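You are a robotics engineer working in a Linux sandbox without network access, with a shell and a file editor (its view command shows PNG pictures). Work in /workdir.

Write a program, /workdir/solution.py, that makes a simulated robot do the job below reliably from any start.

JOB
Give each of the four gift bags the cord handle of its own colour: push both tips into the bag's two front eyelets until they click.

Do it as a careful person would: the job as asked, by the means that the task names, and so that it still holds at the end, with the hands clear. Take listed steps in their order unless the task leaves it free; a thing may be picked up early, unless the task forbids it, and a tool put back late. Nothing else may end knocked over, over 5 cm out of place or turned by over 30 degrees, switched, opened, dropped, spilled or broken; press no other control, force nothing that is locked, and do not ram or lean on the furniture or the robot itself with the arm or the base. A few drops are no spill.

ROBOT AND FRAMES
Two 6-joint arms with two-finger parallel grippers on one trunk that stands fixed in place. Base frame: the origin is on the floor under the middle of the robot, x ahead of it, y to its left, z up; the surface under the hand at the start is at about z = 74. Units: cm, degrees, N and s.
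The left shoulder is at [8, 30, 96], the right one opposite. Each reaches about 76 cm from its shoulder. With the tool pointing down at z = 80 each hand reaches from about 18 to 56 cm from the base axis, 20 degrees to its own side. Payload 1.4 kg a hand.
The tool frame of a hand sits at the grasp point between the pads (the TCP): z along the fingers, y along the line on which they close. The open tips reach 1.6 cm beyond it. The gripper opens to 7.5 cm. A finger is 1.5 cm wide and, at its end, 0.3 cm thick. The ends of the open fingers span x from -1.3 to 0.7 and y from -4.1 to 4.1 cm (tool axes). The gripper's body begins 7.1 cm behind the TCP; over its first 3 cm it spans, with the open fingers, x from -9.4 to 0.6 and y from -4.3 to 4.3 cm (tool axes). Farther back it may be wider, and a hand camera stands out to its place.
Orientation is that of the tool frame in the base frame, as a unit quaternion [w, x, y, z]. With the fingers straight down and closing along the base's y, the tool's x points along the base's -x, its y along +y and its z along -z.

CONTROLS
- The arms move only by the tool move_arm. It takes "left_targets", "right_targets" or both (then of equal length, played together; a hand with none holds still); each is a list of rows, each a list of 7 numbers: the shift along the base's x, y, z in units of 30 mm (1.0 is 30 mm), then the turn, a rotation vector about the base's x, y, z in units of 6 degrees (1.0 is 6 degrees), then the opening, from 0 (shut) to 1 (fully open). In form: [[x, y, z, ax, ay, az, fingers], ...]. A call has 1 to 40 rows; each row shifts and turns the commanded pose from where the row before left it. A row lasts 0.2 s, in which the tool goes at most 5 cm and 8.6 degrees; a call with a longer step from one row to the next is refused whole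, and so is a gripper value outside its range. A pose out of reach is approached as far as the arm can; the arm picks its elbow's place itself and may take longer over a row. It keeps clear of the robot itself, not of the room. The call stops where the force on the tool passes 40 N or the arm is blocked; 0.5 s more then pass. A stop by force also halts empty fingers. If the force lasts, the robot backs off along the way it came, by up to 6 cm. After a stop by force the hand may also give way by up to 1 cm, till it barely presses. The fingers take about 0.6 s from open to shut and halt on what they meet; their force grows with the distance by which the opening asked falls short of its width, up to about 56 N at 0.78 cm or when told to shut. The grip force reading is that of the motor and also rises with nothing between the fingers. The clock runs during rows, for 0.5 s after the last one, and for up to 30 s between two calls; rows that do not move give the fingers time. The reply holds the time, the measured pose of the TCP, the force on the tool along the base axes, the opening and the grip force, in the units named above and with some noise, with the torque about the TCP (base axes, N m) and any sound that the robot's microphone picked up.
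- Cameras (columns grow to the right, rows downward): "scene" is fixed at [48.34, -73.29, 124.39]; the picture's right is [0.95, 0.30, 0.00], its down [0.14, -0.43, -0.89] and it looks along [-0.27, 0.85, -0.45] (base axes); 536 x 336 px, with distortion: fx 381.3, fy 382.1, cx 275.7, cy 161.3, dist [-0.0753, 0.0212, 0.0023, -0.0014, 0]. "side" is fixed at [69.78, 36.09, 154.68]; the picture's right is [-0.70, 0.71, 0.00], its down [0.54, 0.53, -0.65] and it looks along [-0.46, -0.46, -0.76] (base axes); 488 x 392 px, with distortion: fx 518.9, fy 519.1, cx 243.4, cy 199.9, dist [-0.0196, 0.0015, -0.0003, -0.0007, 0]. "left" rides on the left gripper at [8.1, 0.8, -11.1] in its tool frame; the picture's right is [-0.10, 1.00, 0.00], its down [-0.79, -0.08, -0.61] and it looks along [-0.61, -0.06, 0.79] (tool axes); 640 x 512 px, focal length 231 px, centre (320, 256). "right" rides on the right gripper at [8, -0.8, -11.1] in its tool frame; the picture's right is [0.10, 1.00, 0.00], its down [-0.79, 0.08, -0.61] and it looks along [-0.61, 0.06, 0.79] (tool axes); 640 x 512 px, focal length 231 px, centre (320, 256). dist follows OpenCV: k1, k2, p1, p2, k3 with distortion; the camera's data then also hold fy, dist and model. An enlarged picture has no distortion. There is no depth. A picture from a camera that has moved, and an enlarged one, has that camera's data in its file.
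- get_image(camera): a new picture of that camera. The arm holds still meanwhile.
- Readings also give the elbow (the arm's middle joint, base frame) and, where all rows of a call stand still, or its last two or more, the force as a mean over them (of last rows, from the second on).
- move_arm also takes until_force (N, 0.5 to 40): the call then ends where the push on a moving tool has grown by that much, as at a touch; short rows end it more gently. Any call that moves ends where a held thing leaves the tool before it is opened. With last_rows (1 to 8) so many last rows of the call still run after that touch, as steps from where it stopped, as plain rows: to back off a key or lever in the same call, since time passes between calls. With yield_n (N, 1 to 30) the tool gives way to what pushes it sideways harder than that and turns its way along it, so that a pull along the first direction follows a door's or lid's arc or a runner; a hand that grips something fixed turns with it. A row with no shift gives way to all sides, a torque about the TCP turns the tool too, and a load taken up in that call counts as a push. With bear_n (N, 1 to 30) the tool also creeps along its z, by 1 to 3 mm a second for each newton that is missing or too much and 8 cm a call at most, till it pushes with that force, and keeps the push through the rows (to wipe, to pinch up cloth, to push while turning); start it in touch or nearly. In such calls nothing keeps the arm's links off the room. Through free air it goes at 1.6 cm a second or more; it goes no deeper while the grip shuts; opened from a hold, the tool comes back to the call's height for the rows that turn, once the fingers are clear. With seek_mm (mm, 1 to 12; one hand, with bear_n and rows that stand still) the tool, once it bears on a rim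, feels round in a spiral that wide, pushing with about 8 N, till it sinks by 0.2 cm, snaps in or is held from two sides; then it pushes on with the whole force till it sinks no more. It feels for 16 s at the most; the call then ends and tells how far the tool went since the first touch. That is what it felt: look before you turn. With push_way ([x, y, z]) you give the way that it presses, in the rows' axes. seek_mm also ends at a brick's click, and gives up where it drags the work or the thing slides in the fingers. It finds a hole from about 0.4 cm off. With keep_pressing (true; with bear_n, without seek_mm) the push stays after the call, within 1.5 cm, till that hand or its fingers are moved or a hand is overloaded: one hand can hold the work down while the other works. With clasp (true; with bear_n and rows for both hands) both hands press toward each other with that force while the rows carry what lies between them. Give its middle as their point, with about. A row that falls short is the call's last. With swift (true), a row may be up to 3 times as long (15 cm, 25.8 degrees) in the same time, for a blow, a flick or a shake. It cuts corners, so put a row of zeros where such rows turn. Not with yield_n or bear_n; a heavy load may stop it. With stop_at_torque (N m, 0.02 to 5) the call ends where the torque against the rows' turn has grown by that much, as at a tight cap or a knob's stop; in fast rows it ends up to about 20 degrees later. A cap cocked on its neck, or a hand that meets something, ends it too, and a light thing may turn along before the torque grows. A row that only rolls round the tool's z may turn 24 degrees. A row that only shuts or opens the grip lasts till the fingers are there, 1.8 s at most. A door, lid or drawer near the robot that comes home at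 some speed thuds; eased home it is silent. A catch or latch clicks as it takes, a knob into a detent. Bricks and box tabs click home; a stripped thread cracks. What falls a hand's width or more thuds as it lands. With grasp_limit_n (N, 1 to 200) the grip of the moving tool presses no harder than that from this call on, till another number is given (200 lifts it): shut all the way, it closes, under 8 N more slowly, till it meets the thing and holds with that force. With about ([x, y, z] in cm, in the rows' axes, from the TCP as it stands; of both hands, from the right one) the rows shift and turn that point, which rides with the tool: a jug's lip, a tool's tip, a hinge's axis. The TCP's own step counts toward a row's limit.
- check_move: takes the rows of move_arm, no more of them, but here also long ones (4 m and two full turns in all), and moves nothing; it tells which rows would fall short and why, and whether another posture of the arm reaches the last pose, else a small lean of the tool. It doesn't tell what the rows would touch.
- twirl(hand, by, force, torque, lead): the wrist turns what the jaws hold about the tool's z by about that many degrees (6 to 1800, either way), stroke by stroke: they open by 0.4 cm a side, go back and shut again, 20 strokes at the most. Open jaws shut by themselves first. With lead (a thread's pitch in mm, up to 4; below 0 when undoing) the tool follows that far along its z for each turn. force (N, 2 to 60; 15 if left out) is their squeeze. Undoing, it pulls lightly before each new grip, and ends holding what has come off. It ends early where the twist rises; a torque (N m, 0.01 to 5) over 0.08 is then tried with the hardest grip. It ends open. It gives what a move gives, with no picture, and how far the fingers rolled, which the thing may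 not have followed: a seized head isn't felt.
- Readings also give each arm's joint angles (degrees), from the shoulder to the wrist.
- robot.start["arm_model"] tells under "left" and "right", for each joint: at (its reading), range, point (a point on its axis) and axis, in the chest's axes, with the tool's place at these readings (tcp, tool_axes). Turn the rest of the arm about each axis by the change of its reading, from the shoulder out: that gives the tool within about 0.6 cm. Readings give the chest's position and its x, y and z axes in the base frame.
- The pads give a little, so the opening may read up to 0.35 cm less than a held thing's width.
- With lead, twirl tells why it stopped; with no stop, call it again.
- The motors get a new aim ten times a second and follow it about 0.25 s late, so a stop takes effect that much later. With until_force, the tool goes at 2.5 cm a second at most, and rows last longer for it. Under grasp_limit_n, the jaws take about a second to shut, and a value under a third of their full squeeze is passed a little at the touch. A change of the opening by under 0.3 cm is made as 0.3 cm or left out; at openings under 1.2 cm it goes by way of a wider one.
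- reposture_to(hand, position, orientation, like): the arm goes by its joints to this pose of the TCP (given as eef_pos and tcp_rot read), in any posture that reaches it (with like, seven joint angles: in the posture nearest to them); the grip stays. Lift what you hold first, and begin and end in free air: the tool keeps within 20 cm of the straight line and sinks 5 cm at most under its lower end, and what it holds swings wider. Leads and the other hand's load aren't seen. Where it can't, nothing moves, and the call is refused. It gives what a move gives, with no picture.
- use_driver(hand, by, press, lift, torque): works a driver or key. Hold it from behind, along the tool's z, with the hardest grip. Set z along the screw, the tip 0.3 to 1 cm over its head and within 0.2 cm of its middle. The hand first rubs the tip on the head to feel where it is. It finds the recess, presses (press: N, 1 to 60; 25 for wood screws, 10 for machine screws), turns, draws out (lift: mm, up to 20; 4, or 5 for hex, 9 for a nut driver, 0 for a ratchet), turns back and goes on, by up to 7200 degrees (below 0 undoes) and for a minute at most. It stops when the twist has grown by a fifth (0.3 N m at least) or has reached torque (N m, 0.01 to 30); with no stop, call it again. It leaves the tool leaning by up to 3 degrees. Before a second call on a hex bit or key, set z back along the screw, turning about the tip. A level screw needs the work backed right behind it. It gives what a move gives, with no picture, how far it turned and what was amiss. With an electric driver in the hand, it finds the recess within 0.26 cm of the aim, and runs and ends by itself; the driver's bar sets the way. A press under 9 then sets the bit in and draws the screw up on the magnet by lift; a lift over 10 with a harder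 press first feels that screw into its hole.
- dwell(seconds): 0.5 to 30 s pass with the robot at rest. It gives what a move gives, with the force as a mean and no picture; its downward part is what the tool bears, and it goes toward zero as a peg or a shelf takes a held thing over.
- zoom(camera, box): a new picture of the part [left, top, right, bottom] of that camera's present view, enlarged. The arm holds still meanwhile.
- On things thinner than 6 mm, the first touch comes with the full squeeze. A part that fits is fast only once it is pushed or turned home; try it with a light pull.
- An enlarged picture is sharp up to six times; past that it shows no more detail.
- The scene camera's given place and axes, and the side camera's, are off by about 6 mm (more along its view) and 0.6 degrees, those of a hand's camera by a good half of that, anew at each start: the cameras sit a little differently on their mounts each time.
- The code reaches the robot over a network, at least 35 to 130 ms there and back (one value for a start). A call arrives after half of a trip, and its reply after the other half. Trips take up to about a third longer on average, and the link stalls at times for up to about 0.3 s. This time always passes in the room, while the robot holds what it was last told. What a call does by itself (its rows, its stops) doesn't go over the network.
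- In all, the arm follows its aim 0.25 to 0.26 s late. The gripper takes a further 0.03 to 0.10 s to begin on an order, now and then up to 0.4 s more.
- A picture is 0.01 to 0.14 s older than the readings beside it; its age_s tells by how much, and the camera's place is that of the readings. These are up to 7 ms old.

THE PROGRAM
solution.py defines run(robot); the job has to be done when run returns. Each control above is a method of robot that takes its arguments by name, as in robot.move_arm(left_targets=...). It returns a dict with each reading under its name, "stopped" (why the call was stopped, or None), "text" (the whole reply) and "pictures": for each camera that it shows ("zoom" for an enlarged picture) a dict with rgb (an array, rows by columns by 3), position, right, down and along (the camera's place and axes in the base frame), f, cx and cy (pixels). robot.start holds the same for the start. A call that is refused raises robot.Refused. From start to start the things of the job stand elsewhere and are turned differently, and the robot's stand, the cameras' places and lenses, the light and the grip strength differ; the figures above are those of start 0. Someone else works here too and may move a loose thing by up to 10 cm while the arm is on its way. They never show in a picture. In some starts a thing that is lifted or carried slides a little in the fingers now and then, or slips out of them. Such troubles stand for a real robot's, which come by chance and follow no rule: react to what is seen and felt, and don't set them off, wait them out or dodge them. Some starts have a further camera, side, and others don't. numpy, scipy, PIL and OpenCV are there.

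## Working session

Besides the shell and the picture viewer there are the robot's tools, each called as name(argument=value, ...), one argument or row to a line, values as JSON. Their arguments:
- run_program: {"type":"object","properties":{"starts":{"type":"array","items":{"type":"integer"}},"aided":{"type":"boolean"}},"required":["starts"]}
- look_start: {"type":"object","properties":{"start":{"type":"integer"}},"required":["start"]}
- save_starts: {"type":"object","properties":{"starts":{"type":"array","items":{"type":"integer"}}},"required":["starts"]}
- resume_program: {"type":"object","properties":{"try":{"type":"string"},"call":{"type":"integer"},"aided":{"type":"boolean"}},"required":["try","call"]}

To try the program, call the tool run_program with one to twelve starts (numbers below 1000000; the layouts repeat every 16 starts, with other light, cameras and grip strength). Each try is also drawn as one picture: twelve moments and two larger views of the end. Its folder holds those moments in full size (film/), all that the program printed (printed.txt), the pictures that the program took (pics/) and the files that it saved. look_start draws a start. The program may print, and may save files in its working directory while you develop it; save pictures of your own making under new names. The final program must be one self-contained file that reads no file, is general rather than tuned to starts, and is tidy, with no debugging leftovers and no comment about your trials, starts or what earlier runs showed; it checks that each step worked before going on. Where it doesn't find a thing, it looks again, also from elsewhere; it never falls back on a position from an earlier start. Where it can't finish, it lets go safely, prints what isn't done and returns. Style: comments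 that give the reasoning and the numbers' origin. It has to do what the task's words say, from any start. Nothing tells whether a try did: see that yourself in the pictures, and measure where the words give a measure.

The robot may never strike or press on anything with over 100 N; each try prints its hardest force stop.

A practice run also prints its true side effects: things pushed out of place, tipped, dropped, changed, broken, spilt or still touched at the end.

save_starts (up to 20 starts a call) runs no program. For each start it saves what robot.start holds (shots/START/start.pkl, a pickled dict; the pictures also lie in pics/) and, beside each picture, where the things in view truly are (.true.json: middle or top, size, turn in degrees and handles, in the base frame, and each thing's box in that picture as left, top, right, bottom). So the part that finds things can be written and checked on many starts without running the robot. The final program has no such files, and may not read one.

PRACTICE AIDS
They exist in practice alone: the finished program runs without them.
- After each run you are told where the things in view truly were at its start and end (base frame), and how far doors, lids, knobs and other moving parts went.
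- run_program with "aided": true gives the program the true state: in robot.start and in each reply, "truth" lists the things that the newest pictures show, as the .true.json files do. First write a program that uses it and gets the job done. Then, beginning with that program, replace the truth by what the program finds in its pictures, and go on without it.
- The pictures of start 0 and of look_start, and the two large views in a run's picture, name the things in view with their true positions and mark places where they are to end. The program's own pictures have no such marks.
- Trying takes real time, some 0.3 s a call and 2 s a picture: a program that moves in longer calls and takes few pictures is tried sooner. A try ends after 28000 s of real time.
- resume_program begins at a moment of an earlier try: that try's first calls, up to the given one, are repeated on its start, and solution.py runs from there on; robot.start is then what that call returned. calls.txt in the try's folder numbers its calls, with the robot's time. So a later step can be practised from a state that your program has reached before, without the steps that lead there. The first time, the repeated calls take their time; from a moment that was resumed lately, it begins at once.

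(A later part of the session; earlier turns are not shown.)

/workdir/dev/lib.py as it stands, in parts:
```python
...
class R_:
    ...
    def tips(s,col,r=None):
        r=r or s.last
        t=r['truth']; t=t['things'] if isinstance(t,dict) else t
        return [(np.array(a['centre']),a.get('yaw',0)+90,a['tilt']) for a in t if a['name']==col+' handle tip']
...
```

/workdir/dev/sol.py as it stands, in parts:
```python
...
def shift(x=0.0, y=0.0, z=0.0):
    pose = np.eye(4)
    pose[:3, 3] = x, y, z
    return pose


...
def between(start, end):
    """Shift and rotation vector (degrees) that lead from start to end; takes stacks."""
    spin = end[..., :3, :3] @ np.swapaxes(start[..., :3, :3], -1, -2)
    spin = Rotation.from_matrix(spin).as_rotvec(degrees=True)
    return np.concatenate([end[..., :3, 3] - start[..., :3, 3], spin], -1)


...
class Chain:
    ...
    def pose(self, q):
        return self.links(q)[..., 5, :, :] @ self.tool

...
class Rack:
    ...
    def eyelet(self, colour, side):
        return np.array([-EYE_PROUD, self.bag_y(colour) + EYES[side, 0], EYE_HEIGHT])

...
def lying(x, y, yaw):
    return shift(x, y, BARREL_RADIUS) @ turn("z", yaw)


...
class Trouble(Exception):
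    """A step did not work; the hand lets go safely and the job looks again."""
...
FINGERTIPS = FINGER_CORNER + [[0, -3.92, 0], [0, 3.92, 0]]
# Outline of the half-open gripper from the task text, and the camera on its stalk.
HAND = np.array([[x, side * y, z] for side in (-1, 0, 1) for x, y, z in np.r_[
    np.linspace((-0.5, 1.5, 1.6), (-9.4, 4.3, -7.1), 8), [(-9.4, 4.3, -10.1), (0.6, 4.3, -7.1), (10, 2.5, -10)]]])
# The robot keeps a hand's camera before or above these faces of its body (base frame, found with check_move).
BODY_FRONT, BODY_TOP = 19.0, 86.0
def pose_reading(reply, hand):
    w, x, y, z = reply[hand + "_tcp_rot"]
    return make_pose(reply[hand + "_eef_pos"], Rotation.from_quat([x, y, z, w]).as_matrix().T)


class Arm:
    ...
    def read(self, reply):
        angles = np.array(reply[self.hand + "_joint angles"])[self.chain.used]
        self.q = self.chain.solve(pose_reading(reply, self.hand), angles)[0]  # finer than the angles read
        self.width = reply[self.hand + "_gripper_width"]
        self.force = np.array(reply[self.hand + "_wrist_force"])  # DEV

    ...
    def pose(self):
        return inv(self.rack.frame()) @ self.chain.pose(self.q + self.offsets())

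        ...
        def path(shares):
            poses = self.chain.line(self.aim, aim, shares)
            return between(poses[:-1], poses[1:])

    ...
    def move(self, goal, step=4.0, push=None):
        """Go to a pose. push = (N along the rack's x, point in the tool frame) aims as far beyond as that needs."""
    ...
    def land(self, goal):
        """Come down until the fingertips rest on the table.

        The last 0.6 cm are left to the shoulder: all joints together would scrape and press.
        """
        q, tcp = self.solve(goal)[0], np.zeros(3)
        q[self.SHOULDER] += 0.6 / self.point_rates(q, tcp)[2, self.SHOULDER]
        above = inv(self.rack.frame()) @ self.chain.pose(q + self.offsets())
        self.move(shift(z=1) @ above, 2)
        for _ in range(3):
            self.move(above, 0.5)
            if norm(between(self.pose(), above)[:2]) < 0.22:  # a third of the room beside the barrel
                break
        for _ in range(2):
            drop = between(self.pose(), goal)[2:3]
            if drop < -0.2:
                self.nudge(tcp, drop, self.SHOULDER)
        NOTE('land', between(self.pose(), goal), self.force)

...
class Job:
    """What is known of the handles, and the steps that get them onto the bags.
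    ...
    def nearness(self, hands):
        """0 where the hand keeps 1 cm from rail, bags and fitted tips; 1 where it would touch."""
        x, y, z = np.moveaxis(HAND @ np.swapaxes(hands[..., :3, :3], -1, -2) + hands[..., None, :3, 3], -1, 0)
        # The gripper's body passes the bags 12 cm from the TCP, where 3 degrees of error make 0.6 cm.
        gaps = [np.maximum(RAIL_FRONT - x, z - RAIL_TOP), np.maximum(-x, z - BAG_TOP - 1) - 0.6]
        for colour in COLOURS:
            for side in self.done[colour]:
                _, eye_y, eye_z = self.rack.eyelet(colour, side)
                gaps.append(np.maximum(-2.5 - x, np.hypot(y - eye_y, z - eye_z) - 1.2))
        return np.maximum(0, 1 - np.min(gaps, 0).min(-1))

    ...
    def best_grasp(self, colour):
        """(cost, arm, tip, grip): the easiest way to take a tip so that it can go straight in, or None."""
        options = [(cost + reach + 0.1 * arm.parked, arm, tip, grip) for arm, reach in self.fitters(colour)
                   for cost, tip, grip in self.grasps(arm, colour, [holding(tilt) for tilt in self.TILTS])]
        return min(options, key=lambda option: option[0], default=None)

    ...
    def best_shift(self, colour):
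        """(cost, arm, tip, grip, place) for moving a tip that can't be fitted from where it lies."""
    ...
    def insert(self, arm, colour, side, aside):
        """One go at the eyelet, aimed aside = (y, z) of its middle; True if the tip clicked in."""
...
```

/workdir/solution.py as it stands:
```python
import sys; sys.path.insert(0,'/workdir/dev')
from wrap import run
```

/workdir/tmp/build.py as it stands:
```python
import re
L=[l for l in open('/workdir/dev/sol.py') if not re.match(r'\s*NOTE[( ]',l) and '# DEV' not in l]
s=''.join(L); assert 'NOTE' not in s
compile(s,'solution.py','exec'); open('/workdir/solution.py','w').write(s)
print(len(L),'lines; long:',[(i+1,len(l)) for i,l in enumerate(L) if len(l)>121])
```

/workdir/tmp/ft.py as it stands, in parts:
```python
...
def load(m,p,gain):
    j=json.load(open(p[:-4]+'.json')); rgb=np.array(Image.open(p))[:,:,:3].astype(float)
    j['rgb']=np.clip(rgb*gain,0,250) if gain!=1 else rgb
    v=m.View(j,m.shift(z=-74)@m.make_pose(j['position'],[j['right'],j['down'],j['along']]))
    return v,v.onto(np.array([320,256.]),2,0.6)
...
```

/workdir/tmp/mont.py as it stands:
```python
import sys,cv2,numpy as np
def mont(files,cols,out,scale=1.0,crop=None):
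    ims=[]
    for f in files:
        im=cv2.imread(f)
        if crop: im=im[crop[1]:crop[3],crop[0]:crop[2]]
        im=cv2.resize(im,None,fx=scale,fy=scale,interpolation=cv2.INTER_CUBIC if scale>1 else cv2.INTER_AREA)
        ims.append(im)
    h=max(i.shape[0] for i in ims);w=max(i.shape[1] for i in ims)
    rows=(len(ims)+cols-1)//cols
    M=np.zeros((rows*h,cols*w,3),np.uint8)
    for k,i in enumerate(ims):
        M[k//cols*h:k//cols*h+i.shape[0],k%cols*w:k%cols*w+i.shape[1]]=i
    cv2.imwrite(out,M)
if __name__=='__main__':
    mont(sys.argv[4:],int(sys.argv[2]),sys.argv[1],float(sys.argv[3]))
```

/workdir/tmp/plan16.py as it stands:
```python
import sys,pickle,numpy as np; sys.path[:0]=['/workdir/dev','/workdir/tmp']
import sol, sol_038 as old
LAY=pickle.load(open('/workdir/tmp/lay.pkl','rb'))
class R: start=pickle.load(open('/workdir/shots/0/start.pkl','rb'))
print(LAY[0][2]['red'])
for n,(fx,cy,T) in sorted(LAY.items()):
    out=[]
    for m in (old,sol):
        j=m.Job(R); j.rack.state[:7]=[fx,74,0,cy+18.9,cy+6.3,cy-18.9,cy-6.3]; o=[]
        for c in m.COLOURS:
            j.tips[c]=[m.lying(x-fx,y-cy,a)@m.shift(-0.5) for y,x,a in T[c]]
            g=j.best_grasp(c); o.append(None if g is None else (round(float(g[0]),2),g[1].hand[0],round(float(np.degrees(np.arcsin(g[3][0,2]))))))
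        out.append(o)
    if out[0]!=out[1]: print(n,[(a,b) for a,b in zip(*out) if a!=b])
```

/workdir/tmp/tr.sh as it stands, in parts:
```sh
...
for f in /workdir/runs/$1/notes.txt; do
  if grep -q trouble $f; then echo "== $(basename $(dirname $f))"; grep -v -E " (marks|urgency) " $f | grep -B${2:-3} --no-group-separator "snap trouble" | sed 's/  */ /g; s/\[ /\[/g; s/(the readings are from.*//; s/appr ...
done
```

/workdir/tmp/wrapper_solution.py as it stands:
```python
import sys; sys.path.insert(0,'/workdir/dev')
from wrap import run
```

run_program(
  starts=[775476,61803,194366,409146,686528,713341],
  aided=true,
)

```text
start 775476: the program ran to its end; ended at 1207 s after 696 calls; force stops 1, the hardest at 40 N; side effects: none; picture: runs/044_start775476/film.png
truly, at the start (base frame, cm): red cord handle middle [32.4, -3.3, 74.3]; red handle tip middle [38.0, 0.8, 74.6], turned -74.0 degrees; red handle tip middle [39.3, -4.0, 74.6], turned -74.0 degrees; yellow cord handle middle [41.1, 24.5, 74.3]; yellow handle tip middle [47.9, 23.3, 74.6], turned -120.0 degrees; yellow handle tip middle [45.4, 19.0, 74.6], turned -120.0 degrees; blue cord handle middle [35.9, -18.4, 74.3]; blue handle tip middle [42.8, -17.9, 74.6], turned -107.0 degrees; blue handle tip middle [41.3, -22.7, 74.6], turned -107.0 degrees; green cord handle middle [41.5, 2.2, 74.3]; green handle tip middle [46.3, 2.4, 74.6], turned -80.0 degrees; green handle tip middle [47.2, -2.5, 74.6], turned -80.0 degrees; feed plate middle [52.5, 36.5, 75.3], turned 0.0 degrees; bridge middle [44.5, 44.2, 74.6], turned -90.0 degrees
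truly, at the end (base frame, cm): red cord handle middle [48.0, 20.2, 81.5]; red handle tip middle [51.3, 22.4, 85.3], turned 91.0 degrees; red handle tip middle [51.3, 17.4, 85.3], turned 90.0 degrees; yellow cord handle middle [48.0, 7.5, 81.1]; yellow handle tip middle [51.3, 9.8, 85.3], turned -88.0 degrees; yellow handle tip middle [51.1, 4.8, 85.3], turned -91.0 degrees; blue cord handle middle [47.9, -5.6, 81.2]; blue handle tip middle [51.3, -2.8, 85.3], turned 89.0 degrees; blue handle tip middle [51.2, -7.9, 85.3], turned -87.0 degrees; green cord handle middle [48.8, -16.7, 81.4]; green handle tip middle [51.3, -15.4, 85.3], turned -90.0 degrees; green handle tip middle [51.3, -20.4, 85.3], turned -90.0 degrees; bridge middle [44.5, 44.2, 74.6], turned -90.0 degrees; bridge middle [44.5, 49.8, 74.6], turned -90.0 degrees; bearing block middle [42.3, 56.8, 75.3], turned -90.0 degrees; feed plate middle [52.5, 36.5, 75.3], turned 0.0 degrees
Setback: the right hand doesn't hold the green tip.
Setback: the left hand doesn't hold the yellow tip.
Setback: the left hand doesn't hold the red tip.
Setback: the left hand doesn't hold the blue tip.
Setback: the left hand doesn't hold the red tip.
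Setback: the left arm didn't get through its move.
Setback: the right arm didn't get through its move.
All four handles are fitted.
done {'red': [1, 0], 'yellow': [0, 1], 'green': [0, 1], 'blue': [0, 1]} clock 1206.5

start 61803: the program ran to its end; ended at 852 s after 544 calls; force stops 0; side effects: none; picture: runs/044_start61803/film.png
truly, at the start (base frame, cm): red cord handle middle [35.3, -3.8, 74.3]; red handle tip middle [40.7, 0.5, 74.6], turned -72.0 degrees; red handle tip middle [42.2, -4.2, 74.6], turned -72.0 degrees; yellow cord handle middle [30.6, 9.1, 74.0]; yellow handle tip middle [36.7, 12.1, 74.6], turned -86.0 degrees; yellow handle tip middle [37.1, 7.1, 74.6], turned -86.0 degrees; blue cord handle middle [35.6, -16.5, 74.3]; blue handle tip middle [42.5, -17.5, 74.6], turned -119.0 degrees; blue handle tip middle [40.0, -21.9, 74.6], turned -119.0 degrees; green cord handle middle [37.8, 8.5, 74.3]; green handle tip middle [42.9, 13.3, 74.6], turned -76.0 degrees; green handle tip middle [44.1, 8.5, 74.6], turned -76.0 degrees; feed plate middle [52.5, 36.5, 75.3], turned 0.0 degrees; bridge middle [44.5, 44.2, 74.6], turned -90.0 degrees
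truly, at the end (base frame, cm): red cord handle middle [48.0, 19.9, 81.2]; red handle tip middle [51.3, 17.4, 85.3], turned 89.0 degrees; red handle tip middle [51.3, 22.4, 85.3], turned -90.0 degrees; yellow cord handle middle [47.9, 7.5, 81.4]; yellow handle tip middle [51.3, 4.9, 85.4], turned 86.0 degrees; yellow handle tip middle [51.3, 9.8, 85.3], turned -90.0 degrees; blue cord handle middle [48.0, -5.5, 81.2]; blue handle tip middle [51.3, -2.8, 85.3], turned 90.0 degrees; blue handle tip middle [51.3, -7.8, 85.3], turned -90.0 degrees; green cord handle middle [48.2, -18.4, 81.4]; green handle tip middle [51.3, -15.4, 85.3], turned 90.0 degrees; green handle tip middle [51.2, -20.4, 85.3], turned -89.0 degrees; bridge middle [44.5, 44.2, 74.6], turned -90.0 degrees; feed plate middle [52.5, 36.5, 75.3], turned 0.0 degrees; side cheek middle [60.0, 45.0, 78.1], turned -90.0 degrees
Setback: the right hand doesn't hold the blue tip.
Setback: the left hand doesn't hold the red tip.
Setback: the left hand doesn't hold the blue tip.
Setback: the right hand doesn't hold the green tip.
Setback: the red tip doesn't sit well in the fingers.
Setback: the left hand doesn't hold the red tip.
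All four handles are fitted.
done {'red': [1, 0], 'yellow': [1, 0], 'green': [0, 1], 'blue': [0, 1]} clock 851.5

start 194366: the program ran to its end; ended at 874 s after 538 calls; force stops 0; side effects: none; picture: runs/044_start194366/film.png
truly, at the start (base frame, cm): red cord handle middle [34.1, -7.0, 74.3]; red handle tip middle [40.3, -4.0, 74.6], turned -85.0 degrees; red handle tip middle [40.8, -8.9, 74.6], turned -85.0 degrees; yellow cord handle middle [33.1, 22.0, 74.3]; yellow handle tip middle [40.0, 22.8, 74.6], turned -104.0 degrees; yellow handle tip middle [38.8, 18.0, 74.6], turned -104.0 degrees; blue cord handle middle [41.3, -14.3, 74.3]; blue handle tip middle [48.2, -14.4, 74.6], turned -112.0 degrees; blue handle tip middle [46.4, -19.1, 74.6], turned -112.0 degrees; green cord handle middle [38.0, 14.0, 74.3]; green handle tip middle [44.6, 12.0, 74.6], turned -128.0 degrees; green handle tip middle [41.5, 8.0, 74.6], turned -128.0 degrees; feed plate middle [52.5, 36.5, 75.3], turned 0.0 degrees; bridge middle [44.5, 44.2, 74.6], turned -90.0 degrees
truly, at the end (base frame, cm): red cord handle middle [48.0, 19.8, 81.3]; red handle tip middle [51.3, 17.4, 85.3], turned -90.0 degrees; red handle tip middle [51.3, 22.4, 85.3], turned -90.0 degrees; yellow cord handle middle [48.0, 7.6, 81.2]; yellow handle tip middle [51.3, 9.8, 85.3], turned -90.0 degrees; yellow handle tip middle [51.3, 4.8, 85.3], turned 90.0 degrees; blue cord handle middle [47.8, -5.1, 81.5]; blue handle tip middle [51.3, -2.8, 85.3], turned -88.0 degrees; blue handle tip middle [51.3, -7.8, 85.3], turned 90.0 degrees; green cord handle middle [48.0, -17.8, 81.3]; green handle tip middle [51.3, -20.4, 85.3], turned 90.0 degrees; green handle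 tip middle [51.3, -15.4, 85.3], turned -90.0 degrees; bridge middle [44.5, 44.2, 74.6], turned -90.0 degrees; bridge middle [44.5, 49.8, 74.6], turned -90.0 degrees; feed plate middle [52.5, 36.5, 75.3], turned 0.0 degrees; bearing block middle [42.3, 56.8, 75.3], turned -90.0 degrees
Setback: the left hand doesn't hold the yellow tip.
Setback: the left hand doesn't hold the red tip.
Setback: the left hand doesn't hold the blue tip.
Setback: the left hand doesn't hold the red tip.
Setback: the left hand doesn't hold the blue tip.
Setback: the right hand doesn't hold the green tip.
All four handles are fitted.
done {'red': [0, 1], 'yellow': [1, 0], 'green': [1, 0], 'blue': [1, 0]} clock 874.4

start 409146: the program ran to its end; ended at 648 s after 435 calls; force stops 0; side effects: none; picture: runs/044_start409146/film.png
truly, at the start (base frame, cm): red cord handle middle [36.9, 0.1, 74.3]; red handle tip middle [43.7, -1.1, 74.6], turned -121.0 degrees; red handle tip middle [41.1, -5.4, 74.6], turned -121.0 degrees; yellow cord handle middle [33.6, 20.9, 74.3]; yellow handle tip middle [40.5, 20.3, 74.6], turned -116.0 degrees; yellow handle tip middle [38.3, 15.8, 74.6], turned -116.0 degrees; blue cord handle middle [30.4, -12.7, 73.9]; blue handle tip middle [37.1, -11.3, 74.6], turned -99.0 degrees; blue handle tip middle [36.3, -16.2, 74.6], turned -99.0 degrees; green cord handle middle [41.0, 12.0, 74.3]; green handle tip middle [47.9, 12.8, 74.6], turned -104.0 degrees; green handle tip middle [46.6, 8.0, 74.6], turned -104.0 degrees; bearing block middle [42.3, 56.8, 75.3], turned -90.0 degrees; bridge middle [44.5, 49.8, 74.6], turned -90.0 degrees; bridge middle [44.5, 44.2, 74.6], turned -90.0 degrees; feed plate middle [52.5, 36.5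, 75.3], turned 0.0 degrees
truly, at the end (base frame, cm): red cord handle middle [47.9, 19.8, 81.2]; red handle tip middle [51.3, 17.4, 85.3], turned -90.0 degrees; red handle tip middle [51.3, 22.4, 85.3], turned 90.0 degrees; yellow cord handle middle [48.0, 7.1, 81.2]; yellow handle tip middle [51.3, 9.8, 85.3], turned -85.0 degrees; yellow handle tip middle [51.3, 4.8, 85.3], turned -90.0 degrees; blue cord handle middle [48.0, -5.0, 81.2]; blue handle tip middle [51.3, -7.8, 85.3], turned 90.0 degrees; blue handle tip middle [51.3, -2.8, 85.3], turned -90.0 degrees; green cord handle middle [48.0, -18.1, 81.1]; green handle tip middle [51.3, -15.4, 85.3], turned -90.0 degrees; green handle tip middle [51.2, -20.4, 85.3], turned -90.0 degrees; bridge middle [44.5, 44.2, 74.6], turned -90.0 degrees; bridge middle [44.5, 49.8, 74.6], turned -90.0 degrees; bearing block middle [42.3, 56.8, 75.3], turned -90.0 degrees; feed plate middle [52.5, 36.5, 75.3], turned 0.0 degrees
Setback: the right hand doesn't hold the green tip.
Setback: the left hand doesn't hold the yellow tip.
Setback: the left hand doesn't hold the blue tip.
Setback: the left hand doesn't hold the yellow tip.
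All four handles are fitted.
done {'red': [0, 1], 'yellow': [0, 1], 'green': [0, 1], 'blue': [1, 0]} clock 648.4

start 686528: the program ran to its end; ended at 914 s after 578 calls; force stops 0; side effects: none; picture: runs/044_start686528/film.png
truly, at the start (base frame, cm): red cord handle middle [30.5, -12.9, 74.3]; red handle tip middle [36.1, -8.9, 74.6], turned -76.0 degrees; red handle tip middle [37.3, -13.7, 74.6], turned -76.0 degrees; yellow cord handle middle [27.4, 8.7, 74.3]; yellow handle tip middle [34.3, 8.7, 74.6], turned -111.0 degrees; yellow handle tip middle [32.5, 4.1, 74.6], turned -111.0 degrees; blue cord handle middle [33.6, -21.2, 74.3]; blue handle tip middle [40.4, -19.6, 74.6], turned -98.0 degrees; blue handle tip middle [39.7, -24.6, 74.6], turned -98.0 degrees; green cord handle middle [32.6, -1.6, 74.3]; green handle tip middle [38.0, 2.7, 74.6], turned -73.0 degrees; green handle tip middle [39.5, -2.1, 74.6], turned -73.0 degrees; feed plate middle [47.5, 26.5, 75.3], turned 0.0 degrees; bridge middle [39.5, 34.2, 74.6], turned -90.0 degrees
truly, at the end (base frame, cm): red cord handle middle [42.8, 9.9, 81.4]; red handle tip middle [46.3, 7.4, 85.3], turned 90.0 degrees; red handle tip middle [46.3, 12.4, 85.3], turned 92.0 degrees; yellow cord handle middle [43.2, -2.4, 81.3]; yellow handle tip middle [46.1, -5.2, 85.4], turned -88.0 degrees; yellow handle tip middle [46.3, -0.2, 85.3], turned -90.0 degrees; blue cord handle middle [42.9, -15.6, 81.2]; blue handle tip middle [46.3, -12.8, 85.3], turned 90.0 degrees; blue handle tip middle [46.3, -17.8, 85.3], turned -90.0 degrees; green cord handle middle [43.2, -27.4, 81.2]; green handle tip middle [46.3, -25.4, 85.3], turned 90.0 degrees; green handle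 tip middle [46.3, -30.4, 85.3], turned -90.0 degrees; bridge middle [39.5, 39.8, 74.6], turned -90.0 degrees; bridge middle [39.5, 34.2, 74.6], turned -90.0 degrees; feed plate middle [47.5, 26.5, 75.3], turned 0.0 degrees; side cheek middle [55.0, 35.0, 78.1], turned -90.0 degrees
Setback: the right hand doesn't hold the green tip.
Setback: the right hand doesn't hold the red tip.
Setback: the right hand doesn't hold the green tip.
Setback: the right hand doesn't hold the blue tip.
Setback: the blue tip doesn't sit well in the fingers.
Setback: the left hand doesn't hold the yellow tip.
All four handles are fitted.
done {'red': [1, 0], 'yellow': [0, 1], 'green': [1, 0], 'blue': [0, 1]} clock 914.0

start 713341: the program ran to its end; ended at 1088 s after 663 calls; force stops 0; side effects: none; picture: runs/044_start713341/film.png
truly, at the start (base frame, cm): red cord handle middle [37.0, -2.6, 74.3]; red handle tip middle [42.8, 1.1, 74.6], turned -79.0 degrees; red handle tip middle [43.8, -3.8, 74.6], turned -79.0 degrees; yellow cord handle middle [32.3, 10.8, 74.3]; yellow handle tip middle [38.7, 13.4, 74.6], turned -89.0 degrees; yellow handle tip middle [38.8, 8.4, 74.6], turned -89.0 degrees; blue cord handle middle [37.7, -19.8, 74.3]; blue handle tip middle [44.6, -20.3, 74.6], turned -116.0 degrees; blue handle tip middle [42.5, -24.8, 74.6], turned -116.0 degrees; green cord handle middle [39.8, 4.8, 74.3]; green handle tip middle [44.5, 9.8, 74.6], turned -65.0 degrees; green handle tip middle [46.7, 5.3, 74.6], turned -65.0 degrees
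truly, at the end (base frame, cm): red cord handle middle [48.2, 19.6, 81.1]; red handle tip middle [51.3, 17.4, 85.3], turned 90.0 degrees; red handle tip middle [51.2, 22.4, 85.3], turned -92.0 degrees; yellow cord handle middle [48.3, 7.5, 81.0]; yellow handle tip middle [51.3, 4.8, 85.3], turned 90.0 degrees; yellow handle tip middle [51.3, 9.8, 85.2], turned -90.0 degrees; blue cord handle middle [48.2, -5.9, 81.2]; blue handle tip middle [51.3, -2.8, 85.3], turned -91.0 degrees; blue handle tip middle [51.3, -7.8, 85.3], turned 90.0 degrees; green cord handle middle [48.0, -18.1, 81.2]; green handle tip middle [51.3, -15.4, 85.4], turned 69.0 degrees; green handle tip middle [51.3, -20.4, 85.2], turned -90.0 degrees; feed plate middle [52.5, 36.5, 75.3], turned 0.0 degrees; side cheek middle [60.0, 45.0, 78.1], turned -90.0 degrees
Setback: the left hand doesn't hold the red tip.
Setback: the left hand doesn't hold the yellow tip.
Setback: the left hand doesn't hold the blue tip.
Setback: the left hand doesn't hold the red tip.
Setback: the left hand doesn't hold the yellow tip.
Setback: the left hand doesn't hold the blue tip.
All four handles are fitted.
done {'red': [1, 0], 'yellow': [0, 1], 'green': [0, 1], 'blue': [0, 1]} clock 1088.0
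```

```bash
cd /workdir; python3 tmp/build.py; cp dev/sol.py tmp/sol_044.py; cp solution.py tmp/final_044.py; f(){ sed 's/  */ /g; s/\[ /\[/g; s/approached as far as the arm can//' | cut -c1-150; }; grep -c DROP runs/044_*/notes.txt; grep -v -E " (marks|urgency|cand) " runs/044_start775476/notes.txt | grep -B4 -A1 -E ">>.*(stopped|reach)" | f; grep -h -E " (round|near|drag) " runs/044_*/notes.txt | f | head -16
```

```text
1231 lines; long: []
runs/044_start194366/notes.txt:6
runs/044_start409146/notes.txt:4
runs/044_start61803/notes.txt:5
runs/044_start686528/notes.txt:5
runs/044_start713341/notes.txt:6
runs/044_start775476/notes.txt:5
579 move left [-5.41 -11.94 3.1 ] [0.88 0.24 -3.62 0.73 -1.95 0.59] [-0.24 3.74 1.36 -5.77 1.76 -0.68] [-1. 1. 1. -1. 1. -1.] [-9.2 5.2 14.5]
580 move left [-5.41 -11.94 2.1 ] [0.97 0.51 -3.41 0.98 -1.78 0.78] [-0.49 3.67 0.85 -4.84 1.8 -0.79] [-1. 1. 1. -1. 1. -1.] [-11.3 6.7 17.8]
581 move left [-5.41 -11.94 2.1 ] [0.94 0.47 -3.31 0.88 -1.84 0.89] [-0.44 3.46 1.08 -5.07 1.85 -0.6 ] [-1. 1. 1. -1. 1. -1.] [-14.4 7.6 20.5]
582 move left [-5.41 -11.94 2.1 ] [0.89 0.47 -3.2 0.98 -1.58 0.88] [-0.43 3.49 0.71 -4.48 1.77 -0.55] [-1. 1. 1. -1. 1. -1.] [-14.3 7.7 23.7]
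583 >> ['stopped in row 23 (left hand): the force on the tool passed its limit at 40 N (the readings are from after the stop); the commanded pose is n
584 snap trouble the left arm didn't get through its move | [-5.6 -13.4 0.6] -89 90 | [-0.7 -21.4 11.3] -1 88
--
603 hover [-0.01 0.03 0.22] 0.06
603 near ['advance', 'pick', 'land'] [0.24 0.99] 0.99 [-6.24 -12.84 5.9 ] [-5.33 -12.91 3.2 ]
604 move right [-5.33 -12.91 3.2 ] [0.59 -0.23 -1.91 0.21 -1.26 -0.6 ] [-0.47 1.82 1.51 -4.57 0.37 0.1 ] [-1. 1. 1. -1. -1. -1.] [-6.5 -2.2 12.9]
604 near ['advance', 'pick', 'land'] [0.18 1.1 ] 1.21 [-5.91 -12.68 5.11] [-5.33 -12.91 2.2 ]
605 >> ['stopped in row 9 (right hand): the arm was blocked (hand on something outside); the commanded pose is now the measured one'] stopped in row 9
606 snap trouble the right arm didn't get through its move | [-5.6 -13.4 0.6] -89 90 | [-0.7 -21.4 11.3] -1 88
457 round 3 1.86 0.0
323 round 2 1.48 0.16
402 round 2 0.93 0.0
302 round 2 0.96 0.0
388 round 1 0.72 0.21
390 near ['hover', 'travel', 'steer'] [0. 0.69] 0.71 [-8.69 -3.36 4.65] [-6.7 -2.86 5.54]
420 round 1 0.75 0.0
494 drag red [-7.05 17.74 0.54] [-0.35 0.93 0.09] [-12. 19.57 2.5 ] 0.0 0.1 105.0
577 drag red [-7.04 18.36 0.67] [-0.06 0.98 0.21] [-12. 19.88 2.5 ] 0.0 0.19 105.0
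582 near ['advance', 'drag_out', 'land'] [0.71 0.13] 0.71 [-6.11 18.96 2.61] [-6.89 18.91 2.23]
604 drag red [-8.24 18.82 0.57] [-0.15 0.99 0.05] [-12. 20.11 2.5 ] 0.0 0.12 105.0
317 round 2 0.49 0.0
461 round 2 1.39 0.0
514 drag green [-8.43 -21.67 0.5 ] [-0.21 0.98 0.03] [-12. -21.67 2.5 ] 0.0 0.05 105.0
539 near ['advance', 'pick', 'land'] [0.61 1.01] 1.01 [-5.24 -21.93 4.96] [-4.8 -22.06 3.02]
540 near ['advance', 'pick', 'land'] [1.02 1.01] 1.02 [-4.96 -21.95 2.5 ] [-4.8 -22.06 2.02]
```

```bash
cd /workdir && python3 - <<'E'
import pickle,sys,glob,numpy as np; sys.path.insert(0,'dev'); import sol
np.set_printoptions(precision=1,suppress=True,linewidth=200)
log=pickle.load(open('runs/044_start775476/log.pkl','rb'))
for n,h in ((582,'left'),(604,'right')):
    r=log[n-1][2]; P=sol.shift(-52,-1,-74)@sol.pose_reading(r,h); F=np.array(r[h+'_wrist_force']); T=np.array(r[h+'_wrist_torque'])*100
    r0=np.cross(F,T)/(F@F); u=F/np.linalg.norm(F)
    print(n,P[:3,3],'z',P[:3,2]*10,'x',P[:3,0]*10,F,T)
    for t in (0,4,8,12,16): p=r0+u*t; print('   rack',P[:3,3]+p,'tool',P[:3,:3].T@p)
# how far above its goal the hand rests in the moves of a landing
D=[]
for f in glob.glob('runs/0[34]*/notes.txt'):
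    on=False
    for l in open(f):
        w=l.split()
        if w[1]=='hover': on=True; d=[]
        elif w[1]=='move' and on: d.append(-float(l.split('[')[2].split(']')[0].split()[2]))
        elif w[1]=='land' and on: on=False; D.append(max(d))
        elif 'trouble' in l: on=False
print(len(D),np.sort(D)[-12:]*10)
E
grep -E " (shift|grasp) " runs/044_start775476/notes.txt | awk '$1>560 && $1<640' | cut -c1-100
```

```text
582 [ -6.6 -13.6   6.4] z [ 0.1 -7.  -7.2] x [ 0.1  7.2 -7. ] [-14.3   7.7  23.7] [  49. -174.  111.]
   rack [ -0.6 -10.2   9. ] tool [ 0.7  6.  -4.1]
   rack [-2.6 -9.1 12.3] tool [-0.9  4.1 -7.2]
   rack [-4.6 -8.1 15.6] tool [ -2.4   2.1 -10.4]
   rack [-6.6 -7.  18.9] tool [ -4.    0.2 -13.5]
   rack [-8.5 -5.9 22.2] tool [ -5.6  -1.7 -16.6]
604 [ -6.1 -12.5   5.2] z [-0.1  2.3 -9.7] x [-0.1 -9.7 -2.3] [-6.5 -2.2 12.9] [ 48. -67.  12.]
   rack [-2.2 -9.2  7.7] tool [-3.8 -3.9 -1.7]
   rack [-4.  -9.8 11.2] tool [-4.  -2.1 -5.3]
   rack [ -5.7 -10.4  14.7] tool [-4.2 -0.2 -8.9]
   rack [ -7.5 -11.   18.3] tool [ -4.5   1.6 -12.4]
   rack [ -9.3 -11.6  21.8] tool [ -4.7   3.4 -16. ]
485 [ 6.7  6.8  6.8  7.4  7.4  7.4  7.6  7.9  8.3  8.8 13.  14. ]
573 shift green left 0.76 [ -5.56 -12.84] -89.06 [ -8.   -13.06] 0.0
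598 shift green right 1.95 [ -5.62 -12.86] -88.8 [-12.   -11.89] -45.0
634 shift green right 1.0 [-11.45 -16.83] -134.66 [-12.  -11.9] -45.0
```

```bash
cd /workdir && python3 - <<'E'
s=open('dev/sol.py').read()
def rep(a,b):
    global s
    assert s.count(a)==1,(s.count(a),a)
    s=s.replace(a,b)
a=s.index("# Outline of the half-open gripper"); b=s.index("# The robot keeps a hand's camera")
s=s[:a]+'''# Points that fill the half-open gripper as the task text gives it, in slices (back edge's x, half
# width, z) from the fingertips to the body; and the camera on its stalk.
SLICES = np.r_[np.linspace((-0.5, 1.5, 1.6), (-9.4, 4.3, -7.1), 8), [(-9.4, 4.3, -8.6), (-9.4, 4.3, -10.1)]]
HAND = np.array([[x, y, z] for back, half, z in SLICES for x in np.linspace(0.6, back, 6) for y in (-half, 0, half)]
                + [[10, -2.5, -10], [10, 2.5, -10]])
'''+s[b:]
rep('''            for side in self.done[colour]:
                _, eye_y, eye_z = self.rack.eyelet(colour, side)
                gaps.append(np.maximum(-2.5 - x,''','''            for side in self.done[colour]:  # the barrel and the stiff start of its cord stand out 3 cm
                _, eye_y, eye_z = self.rack.eyelet(colour, side)
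                gaps.append(np.maximum(-3 - x,''')
rep('''        self.move(shift(z=1) @ above, 2)
        for _ in range(3):
            self.move(above, 0.5)
            if norm(between(self.pose(), above)[:2]) < 0.22:  # a third of the room beside the barrel
                break
''','''        for pose, step in [(shift(z=1) @ above, 2)] + [(above, 0.5)] * 3:
            self.move(pose, step)
            short = between(self.pose(), pose)
            if short[2] < -1.5:  # friction alone leaves it under 1 cm too high
                raise Trouble(f"something is in the {self.hand} hand's way")
            if pose is above and norm(short[:2]) < 0.22:  # a third of the room beside the barrel
                break
''')
open('dev/sol.py','w').write(s)
p=open('tmp/plan16.py').read()
p=p.replace("            g=j.best_grasp(c);","            j.done={k:[0,1]*(k!=c) for k in m.COLOURS}\n            g=j.best_grasp(c);")
open('tmp/plan16b.py','w').write(p)
E
python3 tmp/plan16.py; echo "-- all others fitted"; python3 tmp/plan16b.py; python3 - <<'E'
import sys,pickle,time,numpy as np; sys.path[:0]=['/workdir/dev','/workdir/tmp']
import sol, sol_044 as old
class R: start=pickle.load(open('/workdir/shots/0/start.pkl','rb'))
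for m in (old,sol):
    j=m.Job(R); j.rack.state[:7]=[52,74,0,19.9,7.3,-17.9,-5.3]; j.done={'red':[0,1],'yellow':[0,1],'blue':[0,1],'green':[0]}
    out=[]; t=time.time()
    for T in ((-5.6,-12.85,-89),(-6.5,-14.5,-161),(-9,-14.9,10),(-8,-14,-40),(-7,-25,120)):
        j.tips['green']=[m.lying(*T)]; g=j.best_grasp('green'); p=None if g else j.best_shift('green')
        out.append(('direct',round(float(g[0]),2)) if g else ('shift',round(float(p[0]),2),round(float(np.degrees(np.arcsin(p[3][0,2]))))) if p else 'drag')
    print(out,round(time.time()-t,1),'s')
E
```

```text
[(-13.7, 37.3, 14.0), (-8.9, 36.1, 14.0)]
-- all others fitted
[(-13.7, 37.3, 14.0), (-8.9, 36.1, 14.0)]
1 [((0.0, 'l', 40), (0.2, 'l', 45))]
4 [((0.0, 'l', 40), (0.2, 'l', 45)), ((0.0, 'r', 40), (0.11, 'r', 40))]
7 [((0.06, 'l', 40), (0.2, 'l', 45))]
10 [((0.0, 'r', 40), (0.2, 'r', 45))]
14 [((0.07, 'r', 40), (0.2, 'r', 45))]
[('shift', 0.42, 40), ('shift', 3.52, -40), ('direct', 0.0), ('direct', 0.0), ('shift', 1.85, -25)] 1.9 s
[('shift', 4.42, -40), ('shift', 3.78, -40), ('direct', 0.0), ('direct', 0.0), ('shift', 2.0, -25)] 1.4 s
```

```bash
cd /workdir && python3 - <<'E'
import glob,os,sys; sys.path.insert(0,'tmp')
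from mont import mont
F=[]
for d in ('038_start85446','039_start635311','039_start61803'):
    d='runs/'+d; C=[l.split() for l in open(d+'/calls.txt')]; K=''.join(c[3][0] for c in C)
    L=[c for c in C if c[3]!='move_arm']; P=[p for p in sorted(glob.glob(d+'/pics/*.png')) if not os.path.basename(p).startswith('000')]
    M={int(l[0]):p for l,p in zip(L,P)}
    import re
    for m in re.finditer('mmmmz(?=mmmm)',K): print(d,m.end()); F.append(M[m.end()])
mont(F,3,'tmp/m.png',0.6); print(F)
E
grep -h -B1 "sit well" runs/04[34]_*/notes.txt | sed 's/  */ /g' | cut -c1-110
```

```text
runs/038_start85446 275
runs/039_start635311 161
runs/039_start61803 284
['runs/038_start85446/pics/318_zoom.png', 'runs/039_start635311/pics/192_zoom.png', 'runs/039_start61803/pics/325_zoom.png']
145 held [ 0.19 -0.01 0.25 -0. 1.31 -0.25] 0.77 0.72
146 snap trouble the red tip doesn't sit well in the fingers | [-8.5 14.9 0.6] 171 90 | [-5.6 21.1 15.9] 2 112
--
380 held [-0.19 -0.01 0.09 0. 0.36 0.25] 0.72 0.74
381 snap trouble the red tip doesn't sit well in the fingers | [-8.9 14.9 0.6] 184 90 | [-5.8 21.2 15.4] -47 1
--
402 held [ 0.51 0.02 -0.27 0. -0.73 0. ] 0.7 0.69
403 snap trouble the blue tip doesn't sit well in the fingers | [-4.7 -4.1 16. ] 203 115 | [-0.7 -8.8 11.3] 0 
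```

View /workdir/tmp/m.png

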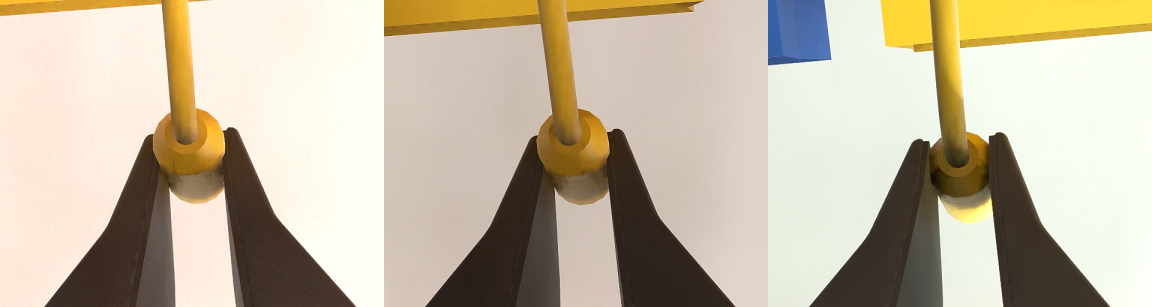

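```bash
cd /workdir && python3 - <<'E'
import glob,numpy as np,collections
np.set_printoptions(precision=2,suppress=True)
for pat in (('02[457]','033'),('03[567]','04[034]')):
    D=collections.defaultdict(list)
    for f in sum((glob.glob(f'runs/{p}_*/notes.txt') for p in pat),[]):
        c=None
        for l in open(f):
            w=l.split()
            if w[1]=='grasp': c=w[2]
            if w[1]=='held' and c and float(w[-2])>0.55: D[c].append(float(l.split('[')[1].split()[0])); c=None
    print(pat)
    for c,v in sorted(D.items()): print('  ',c,len(v),np.percentile(v,[0,10,50,90,100]))
E
```

```text
('02[457]', '033')
   blue 37 [-0.34 -0.27 -0.07  0.07  0.19]
   green 38 [-0.47 -0.24 -0.09  0.03  0.1 ]
   red 36 [-0.26 -0.18 -0.07  0.15  0.21]
   yellow 37 [-0.47 -0.15  0.03  0.16  0.33]
('03[567]', '04[034]')
   blue 37 [-0.5  -0.13 -0.05  0.15  0.51]
   green 35 [-0.24 -0.16 -0.09  0.02  0.21]
   red 36 [-0.41 -0.21 -0.07  0.14  0.33]
   yellow 34 [-0.5  -0.15  0.    0.11  0.26]
```

```bash
cd /workdir && python3 tmp/build.py && cp solution.py tmp/final_045.py && cp dev/sol.py tmp/sol_045.py && cp tmp/wrapper_solution.py solution.py && cat dev/opts.py
```

```text
1235 lines; long: []
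VIEWS=False; DROP=0.12
```

run_program(
  starts=[775476,457569,501849,653580],
  aided=true,
)

```text
start 775476: the program ran to its end; ended at 978 s after 588 calls; force stops 0; side effects: none; picture: runs/045_start775476/film.png
truly, at the start (base frame, cm): red cord handle middle [32.4, -3.3, 74.3]; red handle tip middle [38.0, 0.8, 74.6], turned -74.0 degrees; red handle tip middle [39.3, -4.0, 74.6], turned -74.0 degrees; yellow cord handle middle [41.1, 24.5, 74.3]; yellow handle tip middle [47.9, 23.3, 74.6], turned -120.0 degrees; yellow handle tip middle [45.4, 19.0, 74.6], turned -120.0 degrees; blue cord handle middle [35.9, -18.4, 74.3]; blue handle tip middle [42.8, -17.9, 74.6], turned -107.0 degrees; blue handle tip middle [41.3, -22.7, 74.6], turned -107.0 degrees; green cord handle middle [41.5, 2.2, 74.3]; green handle tip middle [46.3, 2.4, 74.6], turned -80.0 degrees; green handle tip middle [47.2, -2.5, 74.6], turned -80.0 degrees; feed plate middle [52.5, 36.5, 75.3], turned 0.0 degrees; bridge middle [44.5, 44.2, 74.6], turned -90.0 degrees
truly, at the end (base frame, cm): red cord handle middle [48.2, 20.5, 81.3]; red handle tip middle [51.3, 22.4, 85.3], turned 90.0 degrees; red handle tip middle [51.3, 17.4, 85.3], turned 91.0 degrees; yellow cord handle middle [48.0, 7.2, 81.2]; yellow handle tip middle [51.3, 9.8, 85.3], turned -90.0 degrees; yellow handle tip middle [51.3, 4.8, 85.3], turned -90.0 degrees; blue cord handle middle [48.2, -5.6, 81.1]; blue handle tip middle [51.3, -2.8, 85.3], turned -96.0 degrees; blue handle tip middle [51.3, -7.8, 85.3], turned -90.0 degrees; green cord handle middle [48.9, -17.8, 81.3]; green handle tip middle [51.3, -20.4, 85.3], turned 90.0 degrees; green handle tip middle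 [51.3, -15.4, 85.3], turned -91.0 degrees; bridge middle [44.5, 44.2, 74.6], turned -90.0 degrees; bridge middle [44.5, 49.8, 74.6], turned -90.0 degrees; bearing block middle [42.3, 56.8, 75.3], turned -90.0 degrees; feed plate middle [52.5, 36.5, 75.3], turned 0.0 degrees
Setback: the right hand doesn't hold the green tip.
Setback: the left hand doesn't hold the yellow tip.
Setback: the left hand doesn't hold the red tip.
Setback: the left hand doesn't hold the red tip.
Setback: the red tip doesn't sit well in the fingers.
Setback: the right hand doesn't hold the blue tip.
Setback: the right hand doesn't hold the green tip.
All four handles are fitted.
done {'red': [1, 0], 'yellow': [0, 1], 'green': [0, 1], 'blue': [0, 1]} clock 977.8

start 457569: the program ran to its end; ended at 915 s after 599 calls; force stops 0; side effects: none; picture: runs/045_start457569/film.png
truly, at the start (base frame, cm): red cord handle middle [35.9, -11.6, 74.3]; red handle tip middle [42.8, -12.0, 74.6], turned -115.0 degrees; red handle tip middle [40.6, -16.5, 74.6], turned -115.0 degrees; yellow cord handle middle [25.2, 6.7, 73.8]; yellow handle tip middle [29.0, 12.4, 74.6], turned -56.0 degrees; yellow handle tip middle [31.8, 8.3, 74.6], turned -56.0 degrees; blue cord handle middle [30.4, -26.5, 74.3]; blue handle tip middle [35.3, -21.7, 74.6], turned -66.0 degrees; blue handle tip middle [37.3, -26.2, 74.6], turned -66.0 degrees; green cord handle middle [33.3, 3.8, 74.3]; green handle tip middle [40.0, 5.7, 74.6], turned -96.0 degrees; green handle tip middle [39.5, 0.7, 74.6], turned -96.0 degrees; feed plate middle [47.5, 31.5, 75.3], turned 0.0 degrees
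truly, at the end (base frame, cm): red cord handle middle [43.1, 15.3, 81.2]; red handle tip middle [46.3, 17.4, 85.3], turned -93.0 degrees; red handle tip middle [46.3, 12.4, 85.3], turned -106.0 degrees; yellow cord handle middle [42.9, 2.4, 81.3]; yellow handle tip middle [46.2, -0.2, 85.3], turned 91.0 degrees; yellow handle tip middle [46.3, 4.8, 85.3], turned -90.0 degrees; blue cord handle middle [42.9, -10.2, 81.2]; blue handle tip middle [46.3, -12.8, 85.3], turned -90.0 degrees; blue handle tip middle [46.3, -7.8, 85.3], turned 91.0 degrees; green cord handle middle [43.0, -23.0, 81.3]; green handle tip middle [46.3, -25.4, 85.3], turned -89.0 degrees; green handle tip middle [46.3, -20.4, 85.3], turned 86.0 degrees; bridge middle [39.5, 39.2, 74.6], turned -90.0 degrees; bridge middle [39.5, 44.8, 74.6], turned -90.0 degrees; bearing block middle [37.3, 51.8, 75.3], turned -90.0 degrees; feed plate middle [47.5, 31.5, 75.3], turned 0.0 degrees
Setback: the left hand doesn't hold the red tip.
Setback: the right hand doesn't hold the blue tip.
Setback: the right hand doesn't hold the green tip.
Setback: the right hand doesn't hold the yellow tip.
Setback: the right hand doesn't hold the blue tip.
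Setback: the blue tip doesn't sit well in the fingers.
Setback: the red tip doesn't sit well in the fingers.
Setback: the right hand doesn't hold the green tip.
Setback: the left hand doesn't hold the red tip.
All four handles are fitted.
done {'red': [1, 0], 'yellow': [1, 0], 'green': [0, 1], 'blue': [0, 1]} clock 915.2

start 501849: the program ran to its end; ended at 887 s after 554 calls; force stops 0; side effects: none; picture: runs/045_start501849/film.png
truly, at the start (base frame, cm): red cord handle middle [38.3, -10.3, 74.3]; red handle tip middle [43.4, -5.6, 74.6], turned -69.0 degrees; red handle tip middle [45.2, -10.3, 74.6], turned -69.0 degrees; yellow cord handle middle [29.9, 19.2, 73.6]; yellow handle tip middle [36.3, 21.0, 74.6], turned -95.0 degrees; yellow handle tip middle [35.9, 16.2, 74.6], turned -95.0 degrees; blue cord handle middle [29.3, -14.2, 73.0]; blue handle tip middle [33.4, -10.4, 74.6], turned -80.0 degrees; blue handle tip middle [36.5, -15.5, 74.6], turned -84.0 degrees; green cord handle middle [37.6, 11.6, 74.3]; green handle tip middle [44.5, 12.0, 74.6], turned -108.0 degrees; green handle tip middle [42.9, 7.2, 74.6], turned -108.0 degrees; bearing block middle [42.3, 56.8, 75.3], turned -90.0 degrees; bridge middle [44.5, 49.8, 74.6], turned -90.0 degrees; bridge middle [44.5, 44.2, 74.6], turned -90.0 degrees; feed plate middle [52.5, 36.5, 75.3], turned 0.0 degrees
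truly, at the end (base frame, cm): red cord handle middle [48.1, 19.6, 81.2]; red handle tip middle [51.3, 17.4, 85.3], turned -90.0 degrees; red handle tip middle [51.3, 22.4, 85.3], turned 90.0 degrees; yellow cord handle middle [48.1, 7.3, 81.1]; yellow handle tip middle [51.3, 9.8, 85.3], turned 92.0 degrees; yellow handle tip middle [51.3, 4.8, 85.3], turned 88.0 degrees; blue cord handle middle [48.1, -5.7, 81.2]; blue handle tip middle [51.3, -2.8, 85.3], turned -89.0 degrees; blue handle tip middle [51.3, -7.8, 85.3], turned -89.0 degrees; green cord handle middle [48.1, -18.1, 81.3]; green handle tip middle [51.3, -20.4, 85.3], turned -90.0 degrees; green handle tip middle [51.3, -15.4, 85.4], turned -91.0 degrees; bridge middle [44.5, 44.2, 74.6], turned -90.0 degrees; bridge middle [44.5, 49.8, 74.6], turned -90.0 degrees; bearing block middle [42.3, 56.8, 75.3], turned -90.0 degrees; feed plate middle [52.5, 36.5, 75.3], turned 0.0 degrees
Setback: the left hand doesn't hold the red tip.
Setback: the left hand doesn't hold the yellow tip.
Setback: the left hand doesn't hold the blue tip.
Setback: the yellow tip doesn't sit well in the fingers.
Setback: the left hand doesn't hold the yellow tip.
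Setback: the right hand doesn't hold the green tip.
Setback: the right hand doesn't hold the blue tip.
All four handles are fitted.
done {'red': [0, 1], 'yellow': [1, 0], 'green': [0, 1], 'blue': [0, 1]} clock 886.6

start 653580: the program ran to its end; ended at 768 s after 500 calls; force stops 0; side effects: none; picture: runs/045_start653580/film.png
truly, at the start (base frame, cm): red cord handle middle [32.3, 3.4, 74.3]; red handle tip middle [39.2, 3.2, 74.6], turned -112.0 degrees; red handle tip middle [37.3, -1.4, 74.6], turned -112.0 degrees; yellow cord handle middle [34.7, 25.6, 74.3]; yellow handle tip middle [39.0, 31.0, 74.6], turned -60.0 degrees; yellow handle tip middle [41.5, 26.7, 74.6], turned -60.0 degrees; blue cord handle middle [27.6, -10.2, 74.3]; blue handle tip middle [33.5, -6.6, 74.6], turned -80.0 degrees; blue handle tip middle [34.4, -11.5, 74.6], turned -80.0 degrees; green cord handle middle [28.5, 13.1, 74.3]; green handle tip middle [33.4, 17.9, 74.6], turned -67.0 degrees; green handle tip middle [35.4, 13.3, 74.6], turned -67.0 degrees; feed plate middle [47.5, 46.5, 75.3], turned 0.0 degrees; bridge middle [39.5, 54.2, 74.6], turned -90.0 degrees; bridge middle [39.5, 59.8, 74.6], turned -90.0 degrees
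truly, at the end (base frame, cm): red cord handle middle [42.9, 30.1, 81.2]; red handle tip middle [46.3, 27.4, 85.3], turned 90.0 degrees; red handle tip middle [46.3, 32.4, 85.3], turned -90.0 degrees; yellow cord handle middle [43.3, 16.6, 81.2]; yellow handle tip middle [46.3, 14.8, 85.3], turned 90.0 degrees; yellow handle tip middle [46.3, 19.8, 85.3], turned -90.0 degrees; blue cord handle middle [42.9, 4.8, 81.3]; blue handle tip middle [46.3, 2.2, 85.3], turned 90.0 degrees; blue handle tip middle [46.3, 7.2, 85.3], turned -90.0 degrees; green cord handle middle [43.2, -7.7, 81.1]; green handle tip middle [46.3, -5.4, 85.3], turned -90.0 degrees; green handle tip middle [46.3, -10.4, 85.3], turned -90.0 degrees; bridge middle [39.5, 54.2, 74.6], turned -90.0 degrees; feed plate middle [47.5, 46.5, 75.3], turned 0.0 degrees; side cheek middle [55.0, 55.0, 78.1], turned -90.0 degrees; side cheek middle [55.0, 60.8, 78.1], turned -90.0 degrees
Setback: the left hand doesn't hold the yellow tip.
Setback: the right hand doesn't hold the blue tip.
Setback: the left hand doesn't hold the yellow tip.
Setback: the left hand doesn't hold the green tip.
Setback: the green tip doesn't sit well in the fingers.
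Setback: the right hand doesn't hold the green tip.
All four handles are fitted.
done {'red': [1, 0], 'yellow': [0, 1], 'green': [1, 0], 'blue': [1, 0]} clock 767.5
```

```bash
cd /workdir && echo 'VIEWS=False' > dev/opts.py && python3 tmp/build.py && cmp solution.py tmp/final_045.py && echo same; grep -n "NOTE\|DEV\|/workdir\|open(\|truth" solution.py; python3 - <<'E'
import random,glob,ast,re
random.seed(46)
used={int(d.split('start')[-1]) for d in glob.glob('runs/*_start*')}
L=[16*random.randrange(1000,62000)+k for k in range(16)]; random.shuffle(L); print(L,[n%16 for n in L],used&set(L))
s=open('solution.py').read(); t=ast.parse(s)
names={n.name for n in ast.walk(t) if isinstance(n,(ast.FunctionDef,ast.ClassDef))}|{n.id for n in ast.walk(t) if isinstance(n,ast.Name) and isinstance(n.ctx,ast.Store)}|{n.attr for n in ast.walk(t) if isinstance(n,ast.Attribute) and isinstance(n.ctx,ast.Store)}
print('used once:',[n for n in names if len(re.findall(r'\b'+n+r'\b',s))<2])
E
```

```text
1235 lines; long: []
same
[917542, 857390, 580173, 57891, 681353, 255640, 946695, 633204, 435426, 175355, 49759, 556778, 631413, 628092, 96081, 947408] [6, 14, 13, 3, 9, 8, 7, 4, 2, 11, 15, 10, 5, 12, 1, 0] set()
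used once: []
```

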